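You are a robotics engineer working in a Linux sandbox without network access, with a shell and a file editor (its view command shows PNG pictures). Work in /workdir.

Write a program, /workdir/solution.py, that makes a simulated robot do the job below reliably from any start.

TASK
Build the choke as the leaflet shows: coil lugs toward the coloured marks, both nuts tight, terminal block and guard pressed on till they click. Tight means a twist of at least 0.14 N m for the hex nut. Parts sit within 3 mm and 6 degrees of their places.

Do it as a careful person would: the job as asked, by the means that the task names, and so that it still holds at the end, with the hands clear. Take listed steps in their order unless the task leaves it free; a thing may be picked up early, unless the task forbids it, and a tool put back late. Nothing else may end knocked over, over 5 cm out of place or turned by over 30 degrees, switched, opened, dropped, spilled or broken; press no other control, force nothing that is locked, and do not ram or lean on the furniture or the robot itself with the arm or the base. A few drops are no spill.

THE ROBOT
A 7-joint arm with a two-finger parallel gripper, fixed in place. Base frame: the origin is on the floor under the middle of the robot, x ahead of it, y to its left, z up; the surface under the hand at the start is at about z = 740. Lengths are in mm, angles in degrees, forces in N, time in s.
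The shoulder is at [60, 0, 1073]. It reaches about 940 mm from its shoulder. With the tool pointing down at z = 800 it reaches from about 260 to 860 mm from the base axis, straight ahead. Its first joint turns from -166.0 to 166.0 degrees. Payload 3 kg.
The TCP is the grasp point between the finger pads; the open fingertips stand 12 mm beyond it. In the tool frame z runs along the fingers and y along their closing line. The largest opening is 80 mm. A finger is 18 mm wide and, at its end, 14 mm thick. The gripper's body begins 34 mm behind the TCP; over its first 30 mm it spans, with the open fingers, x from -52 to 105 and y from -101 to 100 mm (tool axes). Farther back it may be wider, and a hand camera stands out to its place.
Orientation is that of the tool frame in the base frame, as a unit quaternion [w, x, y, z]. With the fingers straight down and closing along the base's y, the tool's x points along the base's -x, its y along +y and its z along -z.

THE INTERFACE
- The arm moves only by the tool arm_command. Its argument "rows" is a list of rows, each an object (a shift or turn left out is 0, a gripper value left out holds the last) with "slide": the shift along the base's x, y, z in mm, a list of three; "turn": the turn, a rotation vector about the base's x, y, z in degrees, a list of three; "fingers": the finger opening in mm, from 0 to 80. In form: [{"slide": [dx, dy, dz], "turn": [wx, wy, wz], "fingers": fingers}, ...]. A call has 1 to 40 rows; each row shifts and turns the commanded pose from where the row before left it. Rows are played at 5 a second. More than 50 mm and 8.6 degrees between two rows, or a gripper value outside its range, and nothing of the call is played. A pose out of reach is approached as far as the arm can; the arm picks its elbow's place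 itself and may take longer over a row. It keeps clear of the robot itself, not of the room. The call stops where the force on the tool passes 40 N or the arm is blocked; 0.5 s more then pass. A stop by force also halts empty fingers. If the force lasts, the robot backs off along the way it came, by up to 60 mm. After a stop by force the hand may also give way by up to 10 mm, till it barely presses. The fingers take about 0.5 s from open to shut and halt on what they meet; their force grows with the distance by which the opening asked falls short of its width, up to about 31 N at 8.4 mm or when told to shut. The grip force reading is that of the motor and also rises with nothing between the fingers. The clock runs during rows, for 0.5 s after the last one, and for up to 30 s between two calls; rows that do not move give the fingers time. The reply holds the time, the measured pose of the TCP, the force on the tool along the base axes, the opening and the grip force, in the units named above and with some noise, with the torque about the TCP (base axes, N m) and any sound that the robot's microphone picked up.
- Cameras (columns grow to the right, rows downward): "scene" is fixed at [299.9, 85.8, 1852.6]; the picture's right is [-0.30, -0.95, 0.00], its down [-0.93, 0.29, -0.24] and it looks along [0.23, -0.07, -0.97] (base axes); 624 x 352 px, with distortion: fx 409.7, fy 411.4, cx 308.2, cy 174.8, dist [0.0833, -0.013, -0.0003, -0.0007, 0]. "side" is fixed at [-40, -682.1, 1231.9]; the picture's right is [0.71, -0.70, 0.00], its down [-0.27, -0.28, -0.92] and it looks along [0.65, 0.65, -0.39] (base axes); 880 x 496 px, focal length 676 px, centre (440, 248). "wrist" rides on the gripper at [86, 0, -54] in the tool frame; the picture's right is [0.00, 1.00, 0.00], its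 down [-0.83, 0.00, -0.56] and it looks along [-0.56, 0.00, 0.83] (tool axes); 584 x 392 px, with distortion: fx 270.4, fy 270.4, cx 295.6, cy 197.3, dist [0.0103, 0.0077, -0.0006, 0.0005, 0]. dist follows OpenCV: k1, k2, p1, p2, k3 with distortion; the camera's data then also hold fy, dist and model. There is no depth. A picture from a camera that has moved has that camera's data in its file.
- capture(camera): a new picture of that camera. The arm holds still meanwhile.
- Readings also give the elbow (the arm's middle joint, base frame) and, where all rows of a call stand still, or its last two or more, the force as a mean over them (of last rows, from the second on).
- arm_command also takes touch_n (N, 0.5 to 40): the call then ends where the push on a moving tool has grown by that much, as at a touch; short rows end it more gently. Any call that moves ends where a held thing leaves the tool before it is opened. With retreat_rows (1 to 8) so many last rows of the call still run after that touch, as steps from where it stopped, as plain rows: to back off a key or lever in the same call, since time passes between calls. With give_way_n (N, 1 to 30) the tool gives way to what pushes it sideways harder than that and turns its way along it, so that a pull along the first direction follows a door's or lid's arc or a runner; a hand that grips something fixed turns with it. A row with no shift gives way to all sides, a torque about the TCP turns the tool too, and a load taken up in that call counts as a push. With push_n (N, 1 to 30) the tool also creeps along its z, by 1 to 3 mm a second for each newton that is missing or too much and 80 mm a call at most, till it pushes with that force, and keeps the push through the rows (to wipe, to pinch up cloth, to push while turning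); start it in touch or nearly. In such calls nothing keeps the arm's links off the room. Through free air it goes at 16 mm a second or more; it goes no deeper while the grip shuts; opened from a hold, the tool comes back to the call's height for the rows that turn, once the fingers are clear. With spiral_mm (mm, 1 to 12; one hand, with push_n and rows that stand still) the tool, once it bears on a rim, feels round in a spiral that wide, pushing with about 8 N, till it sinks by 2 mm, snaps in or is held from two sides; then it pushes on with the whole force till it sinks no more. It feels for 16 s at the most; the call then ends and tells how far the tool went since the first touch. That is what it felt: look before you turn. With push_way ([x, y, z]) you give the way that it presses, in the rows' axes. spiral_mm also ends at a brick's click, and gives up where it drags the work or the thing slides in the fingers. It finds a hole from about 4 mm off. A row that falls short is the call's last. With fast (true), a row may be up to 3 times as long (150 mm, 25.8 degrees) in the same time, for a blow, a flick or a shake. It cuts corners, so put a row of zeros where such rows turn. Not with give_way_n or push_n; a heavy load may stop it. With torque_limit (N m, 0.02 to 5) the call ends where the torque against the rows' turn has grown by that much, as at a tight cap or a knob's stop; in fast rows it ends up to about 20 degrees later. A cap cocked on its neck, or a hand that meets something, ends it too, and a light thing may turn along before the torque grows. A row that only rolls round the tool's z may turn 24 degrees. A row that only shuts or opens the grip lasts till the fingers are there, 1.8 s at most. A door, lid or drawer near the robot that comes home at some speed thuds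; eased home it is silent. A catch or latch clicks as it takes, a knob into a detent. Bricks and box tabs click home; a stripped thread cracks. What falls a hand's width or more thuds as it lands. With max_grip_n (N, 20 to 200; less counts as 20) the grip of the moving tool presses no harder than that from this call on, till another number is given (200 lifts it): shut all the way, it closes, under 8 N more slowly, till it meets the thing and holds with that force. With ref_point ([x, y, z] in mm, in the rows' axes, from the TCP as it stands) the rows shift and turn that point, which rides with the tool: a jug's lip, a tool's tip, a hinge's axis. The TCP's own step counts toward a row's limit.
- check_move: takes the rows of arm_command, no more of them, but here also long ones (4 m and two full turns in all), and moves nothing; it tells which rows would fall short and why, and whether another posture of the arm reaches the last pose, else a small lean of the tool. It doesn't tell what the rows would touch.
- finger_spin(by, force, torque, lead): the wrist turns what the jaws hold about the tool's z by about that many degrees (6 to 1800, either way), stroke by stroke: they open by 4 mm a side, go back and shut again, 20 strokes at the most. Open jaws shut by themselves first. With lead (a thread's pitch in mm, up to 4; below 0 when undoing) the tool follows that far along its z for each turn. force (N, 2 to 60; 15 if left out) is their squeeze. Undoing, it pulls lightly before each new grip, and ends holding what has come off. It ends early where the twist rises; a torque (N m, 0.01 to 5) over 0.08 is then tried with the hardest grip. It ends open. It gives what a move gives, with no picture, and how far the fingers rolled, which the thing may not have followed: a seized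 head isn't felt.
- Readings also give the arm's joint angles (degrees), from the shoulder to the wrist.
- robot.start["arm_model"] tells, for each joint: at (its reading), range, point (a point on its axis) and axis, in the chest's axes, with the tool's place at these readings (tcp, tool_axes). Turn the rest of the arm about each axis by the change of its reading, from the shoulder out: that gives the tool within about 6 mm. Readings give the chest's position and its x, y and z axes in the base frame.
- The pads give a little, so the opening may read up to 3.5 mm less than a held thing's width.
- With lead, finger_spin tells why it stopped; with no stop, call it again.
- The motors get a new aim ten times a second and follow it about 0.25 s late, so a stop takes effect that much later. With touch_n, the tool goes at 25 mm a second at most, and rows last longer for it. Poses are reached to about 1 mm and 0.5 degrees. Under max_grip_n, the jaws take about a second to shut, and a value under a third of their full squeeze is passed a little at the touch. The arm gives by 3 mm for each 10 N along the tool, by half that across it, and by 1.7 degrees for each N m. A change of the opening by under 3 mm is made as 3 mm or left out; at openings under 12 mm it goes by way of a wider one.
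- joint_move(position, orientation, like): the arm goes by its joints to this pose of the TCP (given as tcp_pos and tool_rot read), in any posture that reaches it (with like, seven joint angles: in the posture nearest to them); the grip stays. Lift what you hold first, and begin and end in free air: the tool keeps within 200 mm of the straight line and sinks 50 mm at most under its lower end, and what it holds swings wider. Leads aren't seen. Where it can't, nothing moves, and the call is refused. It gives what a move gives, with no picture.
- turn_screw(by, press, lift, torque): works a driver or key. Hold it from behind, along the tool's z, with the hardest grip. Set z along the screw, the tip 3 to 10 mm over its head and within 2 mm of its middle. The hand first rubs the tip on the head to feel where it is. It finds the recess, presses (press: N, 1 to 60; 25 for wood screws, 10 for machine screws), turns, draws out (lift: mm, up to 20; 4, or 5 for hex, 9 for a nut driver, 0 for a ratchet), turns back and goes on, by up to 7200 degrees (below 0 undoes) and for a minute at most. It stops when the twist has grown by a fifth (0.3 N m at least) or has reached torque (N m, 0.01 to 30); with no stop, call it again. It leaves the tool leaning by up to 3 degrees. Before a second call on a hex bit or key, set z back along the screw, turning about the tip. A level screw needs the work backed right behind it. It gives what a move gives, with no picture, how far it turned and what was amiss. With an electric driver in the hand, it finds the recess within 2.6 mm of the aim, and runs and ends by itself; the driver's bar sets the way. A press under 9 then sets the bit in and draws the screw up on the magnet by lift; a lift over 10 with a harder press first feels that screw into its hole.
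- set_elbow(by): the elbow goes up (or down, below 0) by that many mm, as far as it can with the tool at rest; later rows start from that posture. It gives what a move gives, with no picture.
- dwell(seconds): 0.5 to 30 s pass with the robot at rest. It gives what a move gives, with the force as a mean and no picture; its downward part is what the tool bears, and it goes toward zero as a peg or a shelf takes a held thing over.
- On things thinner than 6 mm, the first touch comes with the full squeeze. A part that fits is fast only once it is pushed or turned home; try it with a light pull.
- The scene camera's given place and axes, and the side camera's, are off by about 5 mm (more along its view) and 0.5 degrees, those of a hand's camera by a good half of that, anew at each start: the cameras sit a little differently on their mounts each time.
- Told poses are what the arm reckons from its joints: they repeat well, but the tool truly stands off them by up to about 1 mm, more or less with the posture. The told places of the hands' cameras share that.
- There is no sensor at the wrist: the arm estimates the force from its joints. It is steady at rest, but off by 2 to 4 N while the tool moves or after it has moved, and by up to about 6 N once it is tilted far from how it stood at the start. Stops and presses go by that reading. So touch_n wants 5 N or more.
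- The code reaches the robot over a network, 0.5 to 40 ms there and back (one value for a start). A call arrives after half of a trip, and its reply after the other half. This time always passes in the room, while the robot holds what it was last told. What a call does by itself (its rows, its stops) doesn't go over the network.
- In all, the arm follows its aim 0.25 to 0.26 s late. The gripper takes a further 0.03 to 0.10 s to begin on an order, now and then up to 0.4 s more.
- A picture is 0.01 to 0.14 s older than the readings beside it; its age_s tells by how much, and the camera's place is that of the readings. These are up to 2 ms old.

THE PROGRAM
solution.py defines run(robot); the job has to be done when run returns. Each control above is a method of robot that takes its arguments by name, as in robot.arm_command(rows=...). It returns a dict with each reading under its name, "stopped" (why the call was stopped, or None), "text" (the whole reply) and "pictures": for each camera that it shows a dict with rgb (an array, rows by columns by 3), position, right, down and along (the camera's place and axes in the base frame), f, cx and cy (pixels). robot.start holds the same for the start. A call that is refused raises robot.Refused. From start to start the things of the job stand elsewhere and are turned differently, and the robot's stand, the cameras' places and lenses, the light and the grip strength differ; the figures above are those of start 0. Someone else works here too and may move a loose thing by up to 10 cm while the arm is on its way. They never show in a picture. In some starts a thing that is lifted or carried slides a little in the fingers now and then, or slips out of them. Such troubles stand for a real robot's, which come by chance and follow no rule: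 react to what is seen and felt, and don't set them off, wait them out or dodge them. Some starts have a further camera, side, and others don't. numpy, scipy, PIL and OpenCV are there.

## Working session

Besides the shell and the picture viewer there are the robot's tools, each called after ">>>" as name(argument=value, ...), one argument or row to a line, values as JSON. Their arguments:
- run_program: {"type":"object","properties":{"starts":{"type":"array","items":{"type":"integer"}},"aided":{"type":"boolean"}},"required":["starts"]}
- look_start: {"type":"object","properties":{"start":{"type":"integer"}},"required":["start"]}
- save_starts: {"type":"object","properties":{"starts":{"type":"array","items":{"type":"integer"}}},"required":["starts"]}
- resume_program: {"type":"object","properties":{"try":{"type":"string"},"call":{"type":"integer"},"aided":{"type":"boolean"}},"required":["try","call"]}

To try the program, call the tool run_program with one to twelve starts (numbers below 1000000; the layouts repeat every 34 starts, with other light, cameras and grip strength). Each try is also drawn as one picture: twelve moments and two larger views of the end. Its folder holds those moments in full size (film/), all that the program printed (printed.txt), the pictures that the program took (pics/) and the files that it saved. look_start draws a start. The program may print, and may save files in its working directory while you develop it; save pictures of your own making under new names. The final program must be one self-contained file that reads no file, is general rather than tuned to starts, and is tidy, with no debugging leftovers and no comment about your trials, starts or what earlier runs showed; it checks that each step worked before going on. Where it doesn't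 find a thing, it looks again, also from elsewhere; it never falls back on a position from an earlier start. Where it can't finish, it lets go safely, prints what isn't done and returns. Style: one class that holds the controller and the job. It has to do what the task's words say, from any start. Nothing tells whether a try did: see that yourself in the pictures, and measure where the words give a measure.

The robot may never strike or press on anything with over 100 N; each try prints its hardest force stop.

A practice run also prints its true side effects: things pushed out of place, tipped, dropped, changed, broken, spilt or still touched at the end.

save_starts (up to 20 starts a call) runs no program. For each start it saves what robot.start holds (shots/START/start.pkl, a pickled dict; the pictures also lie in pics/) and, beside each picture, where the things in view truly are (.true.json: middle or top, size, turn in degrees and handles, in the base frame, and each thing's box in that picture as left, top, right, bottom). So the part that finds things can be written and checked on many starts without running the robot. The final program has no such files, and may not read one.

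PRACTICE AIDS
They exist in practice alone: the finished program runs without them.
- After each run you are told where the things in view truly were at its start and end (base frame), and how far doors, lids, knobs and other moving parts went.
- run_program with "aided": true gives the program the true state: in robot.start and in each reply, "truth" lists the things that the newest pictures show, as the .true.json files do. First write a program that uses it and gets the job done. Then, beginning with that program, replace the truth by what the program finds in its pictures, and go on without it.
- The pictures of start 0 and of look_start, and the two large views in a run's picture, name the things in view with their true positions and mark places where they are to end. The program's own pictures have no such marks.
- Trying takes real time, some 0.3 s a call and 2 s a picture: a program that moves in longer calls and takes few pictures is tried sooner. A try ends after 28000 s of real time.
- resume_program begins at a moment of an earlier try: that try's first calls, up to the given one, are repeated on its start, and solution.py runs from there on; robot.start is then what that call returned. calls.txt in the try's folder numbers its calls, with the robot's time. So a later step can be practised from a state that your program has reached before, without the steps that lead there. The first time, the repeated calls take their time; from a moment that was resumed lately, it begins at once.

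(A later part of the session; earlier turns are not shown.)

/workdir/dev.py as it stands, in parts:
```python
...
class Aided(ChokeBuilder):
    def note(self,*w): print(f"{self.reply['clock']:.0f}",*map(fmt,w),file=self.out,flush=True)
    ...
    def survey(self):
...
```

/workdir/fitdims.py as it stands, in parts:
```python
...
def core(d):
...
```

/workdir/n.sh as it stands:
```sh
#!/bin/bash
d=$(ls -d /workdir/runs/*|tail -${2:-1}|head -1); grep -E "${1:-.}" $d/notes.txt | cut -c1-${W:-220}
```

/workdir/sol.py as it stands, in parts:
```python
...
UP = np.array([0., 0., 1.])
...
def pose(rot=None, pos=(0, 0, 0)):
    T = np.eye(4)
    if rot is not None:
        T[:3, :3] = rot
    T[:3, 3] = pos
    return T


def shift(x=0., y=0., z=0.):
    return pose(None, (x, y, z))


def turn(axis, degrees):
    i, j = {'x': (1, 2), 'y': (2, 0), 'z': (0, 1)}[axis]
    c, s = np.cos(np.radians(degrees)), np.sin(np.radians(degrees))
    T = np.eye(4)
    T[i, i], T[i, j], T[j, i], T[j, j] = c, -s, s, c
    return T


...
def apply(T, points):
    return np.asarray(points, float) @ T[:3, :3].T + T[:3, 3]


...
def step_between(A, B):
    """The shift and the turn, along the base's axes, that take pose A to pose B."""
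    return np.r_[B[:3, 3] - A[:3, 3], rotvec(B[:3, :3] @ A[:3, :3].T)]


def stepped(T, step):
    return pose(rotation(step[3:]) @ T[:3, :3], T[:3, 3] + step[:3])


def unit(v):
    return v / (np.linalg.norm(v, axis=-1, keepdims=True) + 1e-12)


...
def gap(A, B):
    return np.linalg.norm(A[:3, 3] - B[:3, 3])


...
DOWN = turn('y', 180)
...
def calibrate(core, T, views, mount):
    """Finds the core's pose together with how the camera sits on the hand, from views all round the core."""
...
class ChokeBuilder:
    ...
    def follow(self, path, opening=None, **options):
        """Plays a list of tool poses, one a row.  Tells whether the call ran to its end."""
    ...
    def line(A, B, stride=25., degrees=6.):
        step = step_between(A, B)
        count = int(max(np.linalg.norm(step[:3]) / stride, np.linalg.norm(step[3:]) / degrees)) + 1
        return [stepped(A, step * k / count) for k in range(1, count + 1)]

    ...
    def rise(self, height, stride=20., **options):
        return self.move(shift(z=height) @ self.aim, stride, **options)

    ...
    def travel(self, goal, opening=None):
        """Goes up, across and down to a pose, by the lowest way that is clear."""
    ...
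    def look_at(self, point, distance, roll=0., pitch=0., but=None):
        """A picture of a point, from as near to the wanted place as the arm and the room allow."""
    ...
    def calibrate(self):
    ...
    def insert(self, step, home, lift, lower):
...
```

View /workdir/v/a.png

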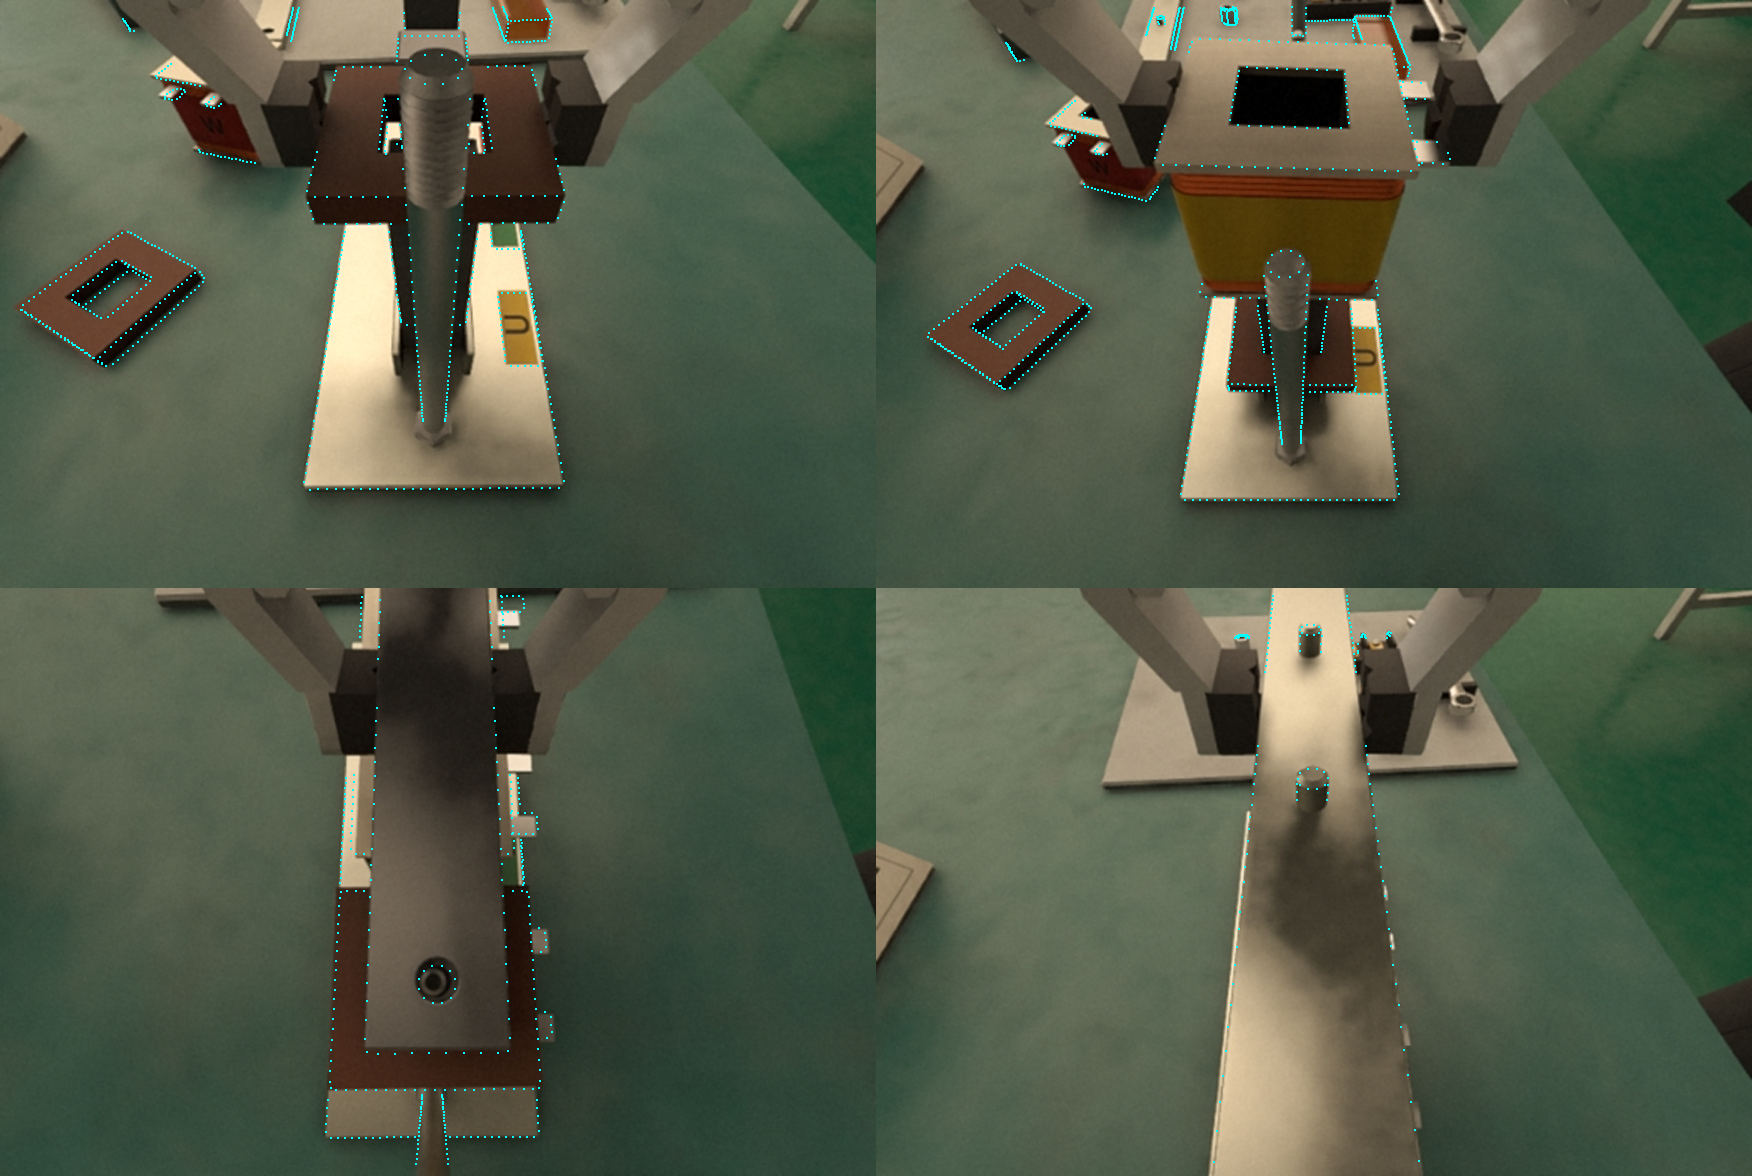

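```bash
cd /workdir; cat > solution.py <<'E'
import sys; sys.path.insert(0,'/workdir')
from dev import *
import os
def run(robot):
    b=Aided(robot); b.out=open('notes.txt','w'); b.log=[]; b.n=0; b.cwd=os.getcwd(); b.colours=['yellow','green','red']
    b.survey(); b.calibrate()
    C=b.core.pose
    for roll in (-100,-50,0,50,100,150):
        for x,dist,pitch in ((-60,170,0),(60,170,0),(0,200,20)):
            b.look_at(apply(C,(x,0,70)),dist,roll,pitch,but=b.core)
    for k in ('yoke','bar','nut','block','guard','coil','collar'):
        o=min([o for o in b.things if o.kind==k],key=lambda o:-abs(o.pose[1,3]) if k=='coil' and o.pose[0,3]<700 else gap(o.pose,C))
        for roll,pitch in ((-80,0),(-20,20),(30,0),(90,10)):
            b.look_at(o.pose[:3,3],150,roll,pitch,but=o)
    pickle.dump(b.log,open('log.pkl','wb'))
    rng=np.random.default_rng(0)
    for name,up,stride in (('A',[6,8,1.5,1.5,1.5],4),('B',[10,12,2.5,2.5,2.5],20),('C',[6,8,1.5,1.5,1.5],1.5)):
      for k in range(3):
        goal=C@shift(-62+62*k,0,175)@turn('z',180*(k%2))@DOWN
        b.travel(goal)
        out=unit((goal[:3,3]-b.arm.points[0])*(1,1,0)); side=np.cross(UP,out)
        run_up=np.r_[up[0]*side+up[1]*UP,up[2]*out+up[3]*side+up[4]*UP]
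        corr=np.zeros(6); E=[]
        for it in range(5):
            end=stepped(goal,corr); start=stepped(end,run_up)
            b.follow(b.line(b.aim,start,25)+[start]+b.line(start,end,stride))
            e=step_between(b.tool,goal); E.append(e)
            if it in (1,2,3): corr+=e
        b.rise(-4,2); E.append(step_between(b.tool,shift(z=-4)@goal))
        b.note(name,k,' | '.join(' '.join(f'{v:.1f}' for v in e) for e in E))
E
```

```text
(no output)
```

>>> run_program(
  starts=[0],
)

```text
start 0: the program ran to its end; ended at 312 s after 165 calls; force stops 0; side effects: none; picture: runs/007_start0/film.png
truly, at the start (base frame, mm): choke core middle [562.0, -36.0, 808.0], turned -95.0 degrees; insulating collar middle [515.0, 238.0, 752.0], turned -23.0 degrees; insulating collar middle [710.0, -7.0, 744.0], turned -35.0 degrees; choke coil middle [573.0, 368.0, 771.0], turned 147.0 degrees; insulating collar middle [531.0, 163.0, 752.0], turned 11.0 degrees; insulating collar middle [409.0, 324.0, 748.0], turned 14.0 degrees; choke coil middle [749.0, 392.0, 767.0], turned -153.0 degrees; insulating collar middle [425.0, 4.0, 744.0], turned -130.0 degrees; insulating collar middle [699.0, 249.0, 752.0], turned 122.0 degrees; choke coil middle [670.0, -123.0, 763.0], turned 159.0 degrees; iron yoke middle [813.0, -345.0, 751.0], turned 120.0 degrees; clamp bar middle [663.0, -335.0, 755.0], turned -91.0 degrees; hex nut middle [604.0, -331.0, 754.0], turned -14.0 degrees; hex nut middle [596.0, -392.0, 754.0], turned 98.0 degrees; terminal block middle [491.0, -350.0, 760.0], turned 3.0 degrees; terminal guard middle [472.0, -260.0, 755.0], turned -91.0 degrees
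truly, at the end (base frame, mm): choke core middle [562.0, -36.0, 808.0], turned -95.0 degrees; insulating collar middle [515.0, 238.0, 752.0], turned -23.0 degrees; insulating collar middle [710.0, -7.0, 744.0], turned -35.0 degrees; choke coil middle [573.0, 368.0, 771.0], turned 147.0 degrees; insulating collar middle [531.0, 163.0, 752.0], turned 11.0 degrees; insulating collar middle [409.0, 324.0, 748.0], turned 14.0 degrees; choke coil middle [749.0, 392.0, 767.0], turned -153.0 degrees; insulating collar middle [425.0, 4.0, 744.0], turned -130.0 degrees; insulating collar middle [699.0, 249.0, 752.0], turned 122.0 degrees; choke coil middle [670.0, -123.0, 763.0], turned 159.0 degrees; iron yoke middle [813.0, -345.0, 751.0], turned 120.0 degrees; clamp bar middle [663.0, -335.0, 755.0], turned -91.0 degrees; hex nut middle [604.0, -331.0, 754.0], turned -14.0 degrees; hex nut middle [596.0, -392.0, 754.0], turned 98.0 degrees; terminal block middle [491.0, -350.0, 760.0], turned 3.0 degrees; terminal guard middle [472.0, -260.0, 755.0], turned -91.0 degrees
```

```bash
cd /workdir; W=300 ./n.sh; cp $(ls -d runs/*|tail -1)/log.pkl cal0.pkl
```

```text
16 calibrated [ 1.   -1.36  1.17 -0.03 -0.08  0.13] [562.56 -35.83 740.28  -0.04   0.05 -95.25] 0.69
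195 A 0 -0.3 -0.6 -0.1 0.1 -0.2 -0.1 | 0.0 0.2 0.4 -0.2 -0.3 -0.5 | -0.5 -0.3 -0.3 0.1 0.3 0.6 | -0.2 -0.4 0.3 0.1 -0.2 -0.2 | -0.1 0.9 -0.2 -0.2 0.1 0.0 | 0.0 0.8 0.1 -0.2 0.1 0.0
210 A 1 -0.5 0.0 0.4 -0.1 -0.0 0.2 | -0.9 -0.1 0.7 0.1 -0.0 -0.1 | -0.3 0.2 -0.1 -0.3 0.2 -0.1 | -0.1 -0.1 -0.2 0.2 -0.0 0.3 | -0.5 -0.3 -0.0 -0.1 -0.0 0.0 | -0.1 0.6 0.4 -0.1 -0.0 0.0
225 A 2 -1.7 0.3 0.9 -0.2 -0.2 -0.1 | -1.2 0.6 0.7 0.0 -0.1 -0.3 | -0.2 0.3 0.2 -0.2 -0.2 0.2 | -0.2 -0.2 0.2 0.1 0.5 -0.1 | 0.3 0.6 -0.1 0.2 -0.3 0.2 | 0.1 0.3 -0.2 0.2 -0.3 0.3
234 B 0 -1.5 0.6 0.9 -0.2 0.1 -0.1 | -1.2 1.1 1.2 -0.3 -0.1 -0.1 | -0.3 -0.0 -0.1 0.4 -0.2 0.2 | 0.0 -0.4 -0.3 -0.4 0.2 -0.3 | -0.3 -0.0 0.4 0.0 0.1 0.3 | 0.1 0.2 -0.0 0.5 -0.1 0.3
247 B 1 -0.9 0.4 1.3 -0.1 0.3 -0.3 | -1.5 1.3 1.1 0.1 0.1 -0.3 | 0.2 -0.9 -0.4 -0.4 0.2 0.2 | 0.2 0.6 -0.4 -0.2 -0.3 -0.3 | -0.1 -0.3 -0.1 0.1 -0.0 0.3 | 0.0 0.1 0.6 0.1 -0.0 0.3
260 B 2 -1.5 0.0 0.6 0.0 0.1 -0.3 | -1.3 -0.4 0.9 0.1 -0.0 -0.3 | -0.2 0.5 -0.3 0.0 -0.1 0.2 | 0.2 -0.3 -0.1 -0.4 -0.0 -0.1 | 0.1 0.1 0.5 0.3 0.1 0.0 | -0.2 0.5 0.1 0.3 0.1 -0.1
275 C 0 -0.9 0.8 0.6 -0.3 -0.3 -0.3 | -1.2 1.1 0.2 0.1 -0.2 -0.3 | 0.6 -0.1 -0.8 0.0 0.1 0.3 | -0.3 0.1 0.1 -0.4 -0.2 -0.1 | 0.8 0.6 -0.1 0.2 -0.0 -0.1 | 0.8 0.8 -0.0 0.2 -0.0 -0.1
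293 C 1 0.2 1.1 -1.1 -0.2 0.1 -0.3 | 0.4 1.8 -1.5 -0.2 0.1 -0.5 | 0.6 0.2 -0.3 0.2 0.4 0.2 | 0.1 0.0 -0.4 0.0 -0.1 0.2 | -0.1 1.1 -0.1 0.3 -0.1 -0.1 | -0.1 0.5 -0.2 0.2 -0.0 -0.1
312 C 2 1.6 2.7 -3.2 -0.0 -0.4 -0.3 | 1.5 2.2 -3.3 -0.2 -0.4 -0.6 | 0.7 -0.1 -0.2 0.1 -0.0 0.2 | 0.0 -0.7 -0.9 0.0 -0.1 -0.1 | -0.2 0.2 0.7 -0.1 0.2 0.2 | -0.1 0.3 0.3 -0.3 0.2 0.2
```

```bash
cd /workdir; ls -la . src runs; cat src/a_geometry.py src/b_parts.py
```

```text
.:
total 59712
drwxr-xr-x  9 agent agent     4096 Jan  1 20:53 .
drwxr-xr-x 22 root  root      4096 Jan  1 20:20 ..
-rw-r--r--  1 agent agent      256 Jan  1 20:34 M0.npy
drwxr-xr-x  2 agent agent     4096 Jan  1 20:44 __pycache__
-rw-r--r--  1 agent agent 35200570 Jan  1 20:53 cal0.pkl
-rw-r--r--  1 agent agent     2741 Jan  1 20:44 dev.py
-rw-r--r--  1 agent agent     1715 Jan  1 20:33 f2.py
-rw-r--r--  1 agent agent     1679 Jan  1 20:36 f3.py
-rw-r--r--  1 agent agent     5549 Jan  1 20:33 fitdims.py
-rw-r--r--  1 agent agent     4515 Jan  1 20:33 geo.py
-rw-r--r--  1 agent agent 18352132 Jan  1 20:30 log0.pkl
-rw-r--r--  1 agent agent  7440034 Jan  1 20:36 log1.pkl
-rw-r--r--  1 agent agent      119 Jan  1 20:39 mk.py
-rwxr-xr-x  1 agent agent      113 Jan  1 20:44 n.sh
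drwxr-xr-x  2 agent agent     4096 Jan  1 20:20 pics
drwxr-xr-x  7 agent agent     4096 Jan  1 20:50 runs
drwxr-xr-x 36 agent agent     4096 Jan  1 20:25 shots
-rw-r--r--  1 agent agent     1161 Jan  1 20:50 show.py
-rw-r--r--  1 agent agent    45775 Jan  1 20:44 sol.py
-rw-r--r--  1 agent agent     1633 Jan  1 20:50 solution.py
drwxr-xr-x  2 agent agent     4096 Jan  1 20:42 src
drwxr-xr-x  3 agent agent     4096 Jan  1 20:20 start0
-rw-r--r--  1 agent agent      281 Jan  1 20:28 tr.py
drwxr-xr-x  2 agent agent     4096 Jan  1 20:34 v
-rw-r--r--  1 agent agent     1439 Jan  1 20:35 x.py

runs:
total 28
drwxr-xr-x 7 agent agent 4096 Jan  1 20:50 .
drwxr-xr-x 9 agent agent 4096 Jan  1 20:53 ..
drwxr-xr-x 4 agent agent 4096 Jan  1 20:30 003_start0
drwxr-xr-x 4 agent agent 4096 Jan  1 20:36 004_start0
drwxr-xr-x 4 agent agent 4096 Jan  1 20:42 005_start0
drwxr-xr-x 4 agent agent 4096 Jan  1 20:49 006_start0
drwxr-xr-x 4 agent agent 4096 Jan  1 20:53 007_start0

src:
total 60
drwxr-xr-x 2 agent agent  4096 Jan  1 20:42 .
drwxr-xr-x 9 agent agent  4096 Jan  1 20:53 ..
-rw-r--r-- 1 agent agent  6473 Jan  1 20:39 a_geometry.py
-rw-r--r-- 1 agent agent  6914 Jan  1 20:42 b_parts.py
-rw-r--r-- 1 agent agent  7367 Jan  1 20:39 c_vision.py
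-rw-r--r-- 1 agent agent  3484 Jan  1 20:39 e_arm.py
-rw-r--r-- 1 agent agent 21537 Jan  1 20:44 f_control.py
"""Builds the three-phase choke that the leaflet shows, guided by the wrist camera.

Lengths are in mm and angles in degrees unless a name says otherwise.  A pose is a 4x4 matrix.
"""
from functools import lru_cache
from types import SimpleNamespace

import cv2
import numpy as np
from scipy.spatial import ConvexHull
from scipy.spatial.transform import Rotation

UP = np.array([0., 0., 1.])


# ---------------------------------------------------------------- poses

def pose(rot=None, pos=(0, 0, 0)):
    T = np.eye(4)
    if rot is not None:
        T[:3, :3] = rot
    T[:3, 3] = pos
    return T


def shift(x=0., y=0., z=0.):
    return pose(None, (x, y, z))


def turn(axis, degrees):
    i, j = {'x': (1, 2), 'y': (2, 0), 'z': (0, 1)}[axis]
    c, s = np.cos(np.radians(degrees)), np.sin(np.radians(degrees))
    T = np.eye(4)
    T[i, i], T[i, j], T[j, i], T[j, j] = c, -s, s, c
    return T


def inv(T):
    return pose(T[:3, :3].T, -T[:3, :3].T @ T[:3, 3])


def apply(T, points):
    return np.asarray(points, float) @ T[:3, :3].T + T[:3, 3]


def rotation(vector):
    return cv2.Rodrigues(np.radians(np.asarray(vector, float)))[0]


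def rotvec(R):
    return np.degrees(Rotation.from_matrix(R[:3, :3]).as_rotvec())


def twist(x):
    return pose(rotation(x[3:]), x[:3])


def untwist(T):
    return np.r_[T[:3, 3], rotvec(T)]


def step_between(A, B):
    """The shift and the turn, along the base's axes, that take pose A to pose B."""
    return np.r_[B[:3, 3] - A[:3, 3], rotvec(B[:3, :3] @ A[:3, :3].T)]


def stepped(T, step):
    return pose(rotation(step[3:]) @ T[:3, :3], T[:3, 3] + step[:3])


def unit(v):
    return v / (np.linalg.norm(v, axis=-1, keepdims=True) + 1e-12)


def angle(a, b):
    return np.degrees(np.arccos(np.clip(unit(a) @ unit(b), -1, 1)))


def swing(a, b):
    """The smallest turn that takes direction a to direction b, as a rotation vector."""
    return unit(np.cross(a, b)) * angle(a, b)


def heading(v):
    return np.degrees(np.arctan2(v[1], v[0]))


def wrap(degrees, middle=0.):
    return (degrees - middle + 180) % 360 - 180 + middle


def gap(A, B):
    return np.linalg.norm(A[:3, 3] - B[:3, 3])


# ---------------------------------------------------------------- shapes

def rect(x, y, w, d):
    return [(x - w / 2, y - d / 2), (x + w / 2, y - d / 2), (x + w / 2, y + d / 2), (x - w / 2, y + d / 2)]


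def ngon(x, y, r, n=8, start=0.):
    return [(x + r * np.cos(a), y + r * np.sin(a)) for a in np.radians(start + np.arange(n) * 360 / n)]


def prism(corners, z0, z1):
    """The corners of an upright prism: those of its foot, then those of its top."""
    return np.array([(*p, z) for z in (z0, z1) for p in corners], float)


def taper(*levels):
    """The corners of a solid between rectangles given as (z, x0, x1, y0, y1)."""
    return np.array([(x, y, z) for z, x0, x1, y0, y1 in levels
                     for x, y in ((x0, y0), (x1, y0), (x1, y1), (x0, y1))], float)


def loop(corners, z):
    return [((*a, z), (*b, z)) for a, b in zip(corners, corners[1:] + corners[:1])]


def cage(solid):
    """The edges of a prism or a taper."""
    n = len(solid) // 2
    return [(solid[a], solid[b]) for i in range(n)
            for a, b in ((i, (i + 1) % n), (n + i, n + (i + 1) % n), (i, n + i))]


def along_lines(lines, spacing):
    """Points spread along the lines, and the line's direction at each."""
    lines = np.array(lines, float)
    span = lines[:, 1] - lines[:, 0]
    counts = np.maximum(1, np.round(np.linalg.norm(span, axis=1) / spacing - .3)).astype(int)
    which = np.repeat(np.arange(len(lines)), counts)
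    part = np.concatenate([(np.arange(n) + .75) / (n + .5) for n in counts])
    return lines[which, 0] + span[which] * part[:, None], unit(span[which])


def make_shape(solids, lines=None, posts=(), spacing=3.):
    """A body made of convex solids.  Lines and round posts (x, y, r, z0, z1) are what a camera sees of it."""
    faces = [np.unique(ConvexHull(s).equations.round(5), axis=0) for s in solids]
    most = max(map(len, faces))
    frame = [edge for s in solids for edge in cage(s)]
    corners = np.concatenate(solids)
    points, directions = along_lines(lines or frame, spacing)
    return SimpleNamespace(
        solids=solids, corners=corners, low=corners.min(0), high=corners.max(0),
        planes=np.array([np.r_[f, np.tile(f[:1], (most - len(f), 1))] for f in faces]),
        frame=np.r_[corners, along_lines(frame, max(spacing, 4.))[0]],
        radius=np.linalg.norm(corners, axis=1).max(),
        points=points, directions=directions, posts=posts)


def outside(shape, points):
    """How far each point, given in the shape's frame, is outside it at least."""
    return (shape.planes[..., :3] @ points.T + shape.planes[..., 3:]).max(1).min(0)


def clearance(a, A, b, B, enough=30.):
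    """The room between shape a at pose A and shape b at pose B; below 0 where they overlap."""
    room = enough
    if gap(A, B) < a.radius + b.radius + enough:
        for shape, points in ((b, apply(inv(B) @ A, a.frame)), (a, apply(inv(A) @ B, b.frame))):
            near = ((points > shape.low - enough) & (points < shape.high + enough)).all(1)
            if near.any():
                room = min(room, outside(shape, points[near]).min())
    return room


def hidden(shape, eye, points, grow):
    """Which points the shape, grown by some mm, hides from the eye (all in the shape's frame)."""
    normals = shape.planes[..., :3]
    room = (grow - shape.planes[..., 3] - normals @ eye)[..., None]
    rate = normals @ (points - eye).T
    rate[np.abs(rate) < 1e-9] = 1e-9
    reach = room / rate
    enter = np.where(rate < 0, reach, 0).max(1).clip(0, None)
    leave = np.where(rate > 0, reach, 1).min(1).clip(None, 1)
    return (enter < leave).any(0)


def outline(shape, eye):
    """The points and directions of a shape's edges, with the sides of its posts as seen from the eye."""
    points, directions = [shape.points], [shape.directions]
    for x, y, r, z0, z1 in shape.posts:
        toward = eye[:2] - (x, y)
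        half = np.arccos(min(r / (np.linalg.norm(toward) + 1e-9), 1))
        z = np.linspace(z0, z1, max(3, int((z1 - z0) / 3)))
        for a in np.arctan2(toward[1], toward[0]) + np.array([-half, half]):
            points.append(np.c_[np.full(len(z), x + r * np.cos(a)), np.full(len(z), y + r * np.sin(a)), z])
            directions.append(np.tile(UP, (len(z), 1)))
    return np.concatenate(points), np.concatenate(directions)


# ---------------------------------------------------------------- the parts and the hand

LIMB_X = {'yellow': -62., 'green': 0., 'red': 62.}
STUD_X, STUD_TOP, LIMB_TOP, PIN_TOP = 105., 137., 89., 98.
THREAD_PITCH = 1.25
BOARD_TOP = 8.


def core_shape():
    """The origin lies on the bench under the middle limb; the marks are on the side of -y."""
    plate = rect(0, 0, 250, 90)
    solids = [prism(plate, 0, 5), prism(rect(0, 0, 146, 24), 5, 27)]
    solids += [prism(rect(0, side * 13.5, 166, 3), 5, 24) for side in (-1, 1)]
    lines, posts = loop(plate, 5), []
    for x in LIMB_X.values():
        solids.append(prism(rect(x, 0, 22, 24), 27, LIMB_TOP))
        lines += cage(solids[-1]) + loop(rect(x, -37, 36, 15.2), 5)
    for side in (-1, 1):
        solids += [prism(ngon(side * STUD_X, 0, 4), 5, STUD_TOP), prism(ngon(side * 62, 0, 3), LIMB_TOP, PIN_TOP)]
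        lines += loop(ngon(side * STUD_X, 0, 3.1, 10), STUD_TOP) + loop(ngon(side * 62, 0, 2.8), PIN_TOP)
        posts += [(side * STUD_X, 0, 3.9, 16, STUD_TOP - 3), (side * 62, 0, 2.9, LIMB_TOP + 2, PIN_TOP - 2)]
    return make_shape(solids, lines, posts)


def collar_shape():
    walls = [rect(side * 18.3, 0, 13.4, 52) for side in (-1, 1)] + [rect(0, side * 19.3, 50, 13.4) for side in (-1, 1)]
    lines = cage(prism(rect(0, 0, 50.2, 52.2), -3.9, 3.9)) + cage(prism(rect(0, 0, 23.1, 25.1), -3.9, 3.9))
    return make_shape([prism(wall, -4, 4) for wall in walls], lines, spacing=2.5)


def coil_shape():
    """The lugs stand out toward -y, under the top flange."""
    flange = rect(0, 0, 48, 50)
    lugs = [rect(side * 12, -29, 7.2, 10) for side in (-1, 1)]
    solids = [prism(flange, 21.5, 23), prism(flange, -23, -21.5), prism(rect(0, 0, 45, 47), -21.5, 21.5)]
    lines = loop(flange, 23) + loop(rect(0, 0, 22.6, 24.6), 23) + loop(flange, -22)
    return make_shape(solids + [prism(lug, 17.3, 18.3) for lug in lugs],
                      lines + [edge for lug in lugs for edge in loop(lug, 18.3)], spacing=2.5)


def yoke_shape():
    body = prism(rect(0, 0, 146, 24), -10.9, 10.9)
    holes = [edge for x in (-62, 62) for z in (-11, 11) for edge in loop(ngon(x, 0, 3.3, 12), z)]
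    return make_shape([body], cage(body) + holes)


def bar_shape():
    body = prism(rect(0, 0, 236, 23.8), -4, 4)
    pegs = [ngon(x, 0, 2.9, 10) for x in (-28, 28)]
    lines = cage(body) + [edge for peg in pegs for edge in loop(peg, 10.3)]
    lines += [edge for x in (-STUD_X, STUD_X) for z in (-4, 4) for edge in loop(ngon(x, 0, 4.6, 16), z)]
    return make_shape([body] + [prism(peg, 4, 10.5) for peg in pegs], lines, [(x, 0, 2.9, 5, 9) for x in (-28, 28)])


def nut_shape():
    """Two of its flats face along y."""
    body = prism(ngon(0, 0, 7.5, 6), -6, 6)
    bore = ngon(0, 0, 4.2, 16)
    return make_shape([body], cage(body) + loop(bore, -6) + loop(bore, 6), spacing=1.6)


def block_shape():
    solids = [prism(rect(0, 0, 90, 32), -7, 7)] + [prism(rect(x, 0, 3, 25.8), 7, 17) for x in (-40, -13.5, 13.5, 40)]
    lines = [edge for s in solids for edge in cage(s)]
    for x in (-27, 0, 27):
        lines += loop(rect(x, 0, 12.4, 24.3), 8.4)
        solids += [prism(ngon(x, y, 4.2), 7, 12) for y in (-6, 6)]
    return make_shape(solids, lines)


def guard_shape():
    return make_shape([prism(rect(0, 0, 89.9, 33), -7.4, 7.4)])


def turns(axis, count):
    return [turn(axis, k * 360 / count) for k in range(count)]


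def both_ways_up(poses):
    return poses + [T @ turn('x', 180) for T in poses]


def kind(shape, size, alike, grips=()):
    """size: of its main body; alike: the turns that leave it the same; grips: (closing line, width, where)."""
    return SimpleNamespace(shape=shape, half=np.array(size) / 2, alike=alike,
                           grips=[(np.array(line, float), width, np.array(at, float)) for line, width, at in grips])


X, Y, Z, MIDDLE = (1, 0, 0), (0, 1, 0), (0, 0, 1), (0, 0, 0)
NUT_GRIPS = [(T[:3, axis], width, MIDDLE) for axis, width in ((1, 13), (0, 15)) for T in turns('z', 6)[:3]]
KINDS = {
    'core': kind(core_shape(), (250, 90, 0), [np.eye(4)]),
    'collar': kind(collar_shape(), (50, 52, 8), both_ways_up(turns('z', 2)), [(Y, 52, MIDDLE), (X, 50, MIDDLE)]),
    'coil': kind(coil_shape(), (48, 50, 46), [np.eye(4)], [(Y, 59, (0, -4.5, 17)), (X, 48, (0, 0, 14))]),
    'yoke': kind(yoke_shape(), (146, 24, 22), both_ways_up(turns('z', 2)), [(Y, 24, MIDDLE), (Z, 22, MIDDLE)]),
    'bar': kind(bar_shape(), (236, 24, 8), turns('z', 2), [(Y, 24, MIDDLE)]),
    'nut': kind(nut_shape(), (14, 14, 12), both_ways_up(turns('z', 6)), NUT_GRIPS),
    'block': kind(block_shape(), (90, 32, 14), turns('z', 2), [(Y, 32, MIDDLE)]),
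    'guard': kind(guard_shape(), (90, 33, 15), turns('z', 2), [(Y, 33, MIDDLE)]),
}


def step(name, kind, seat, rim, on='core', colour=None):
    """seat: the part's place in the core's frame; rim: the height at which it meets what guides it there."""
    return SimpleNamespace(name=name, kind=kind, seat=shift(*seat), rim=rim, on=on, colour=colour)


STEPS = (
    [step(f'lower collar at the {c} mark', 'collar', (x, 0, 31), LIMB_TOP) for c, x in LIMB_X.items()]
    + [step(f'{c} coil', 'coil', (x, 0, 58), LIMB_TOP, colour=c) for c, x in LIMB_X.items()]
    + [step(f'upper collar at the {c} mark', 'collar', (x, 0, 85), LIMB_TOP) for c, x in LIMB_X.items()]
    + [step('iron yoke', 'yoke', (0, 0, 100), PIN_TOP), step('clamp bar', 'bar', (0, 0, 115), STUD_TOP)]
    + [step(f'nut at the {c} end', 'nut', (x, 0, 125), STUD_TOP) for c, x in (('yellow', -STUD_X), ('red', STUD_X))]
    + [step('terminal block', 'block', (0, 0, 126), 126., on='bar'),
       step('terminal guard', 'guard', (0, 0, 140.5), 143., on='block')])

DOWN = turn('y', 180)
FINGERTIP, PAD_MIDDLE = 12., 3.
CAMERA = shift(85.4, 0, -54.4) @ turn('y', -34.27) @ turn('z', 90)
PALM = make_shape([
    taper((-34, -17, 17, -101, 100), (-62, -24, 24, -104, 102)),
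    taper((-62, -24, 24, -104, 102), (-100, -31, 31, -104, 102)),
    taper((-43, -52, -24, -22, 22), (-88, -52, -24, -22, 22)),
    apply(CAMERA, prism(rect(0, 0, 26, 26), -25, 0)),
    taper((-61, 78, 90, -6, 6), (-85, 18, 30, -6, 6)),
    taper((-100, -46, 46, -90, 50), (-160, -46, 46, -90, 50)),
    prism(ngon(0, 0, 56), -285, -160)], spacing=8.)


@lru_cache(maxsize=None)
def fingers(opening):
    pieces = (taper((FINGERTIP, -9, 9, 0, 14), (-7, -9, 9, 0, 15)),
              taper((-7, -9, 9, 6, 15), (-26, -10.5, 10.5, 17, 26.5)),
              taper((-26, -10.5, 10.5, 17, 26.5), (-34, -10.5, 10.5, 0, 26.5)))
    return make_shape([(piece + (0, opening / 2, 0)) * (1, side, 1) for piece in pieces for side in (-1, 1)])


def thing(kind, T, colour=None, shape=None, margin=3.):
    """Something in the room; margin is the room that the hand leaves around it."""
    return SimpleNamespace(kind=kind, pose=T, colour=colour, shape=shape or KINDS[kind].shape, margin=margin,
                           seated=False)
```

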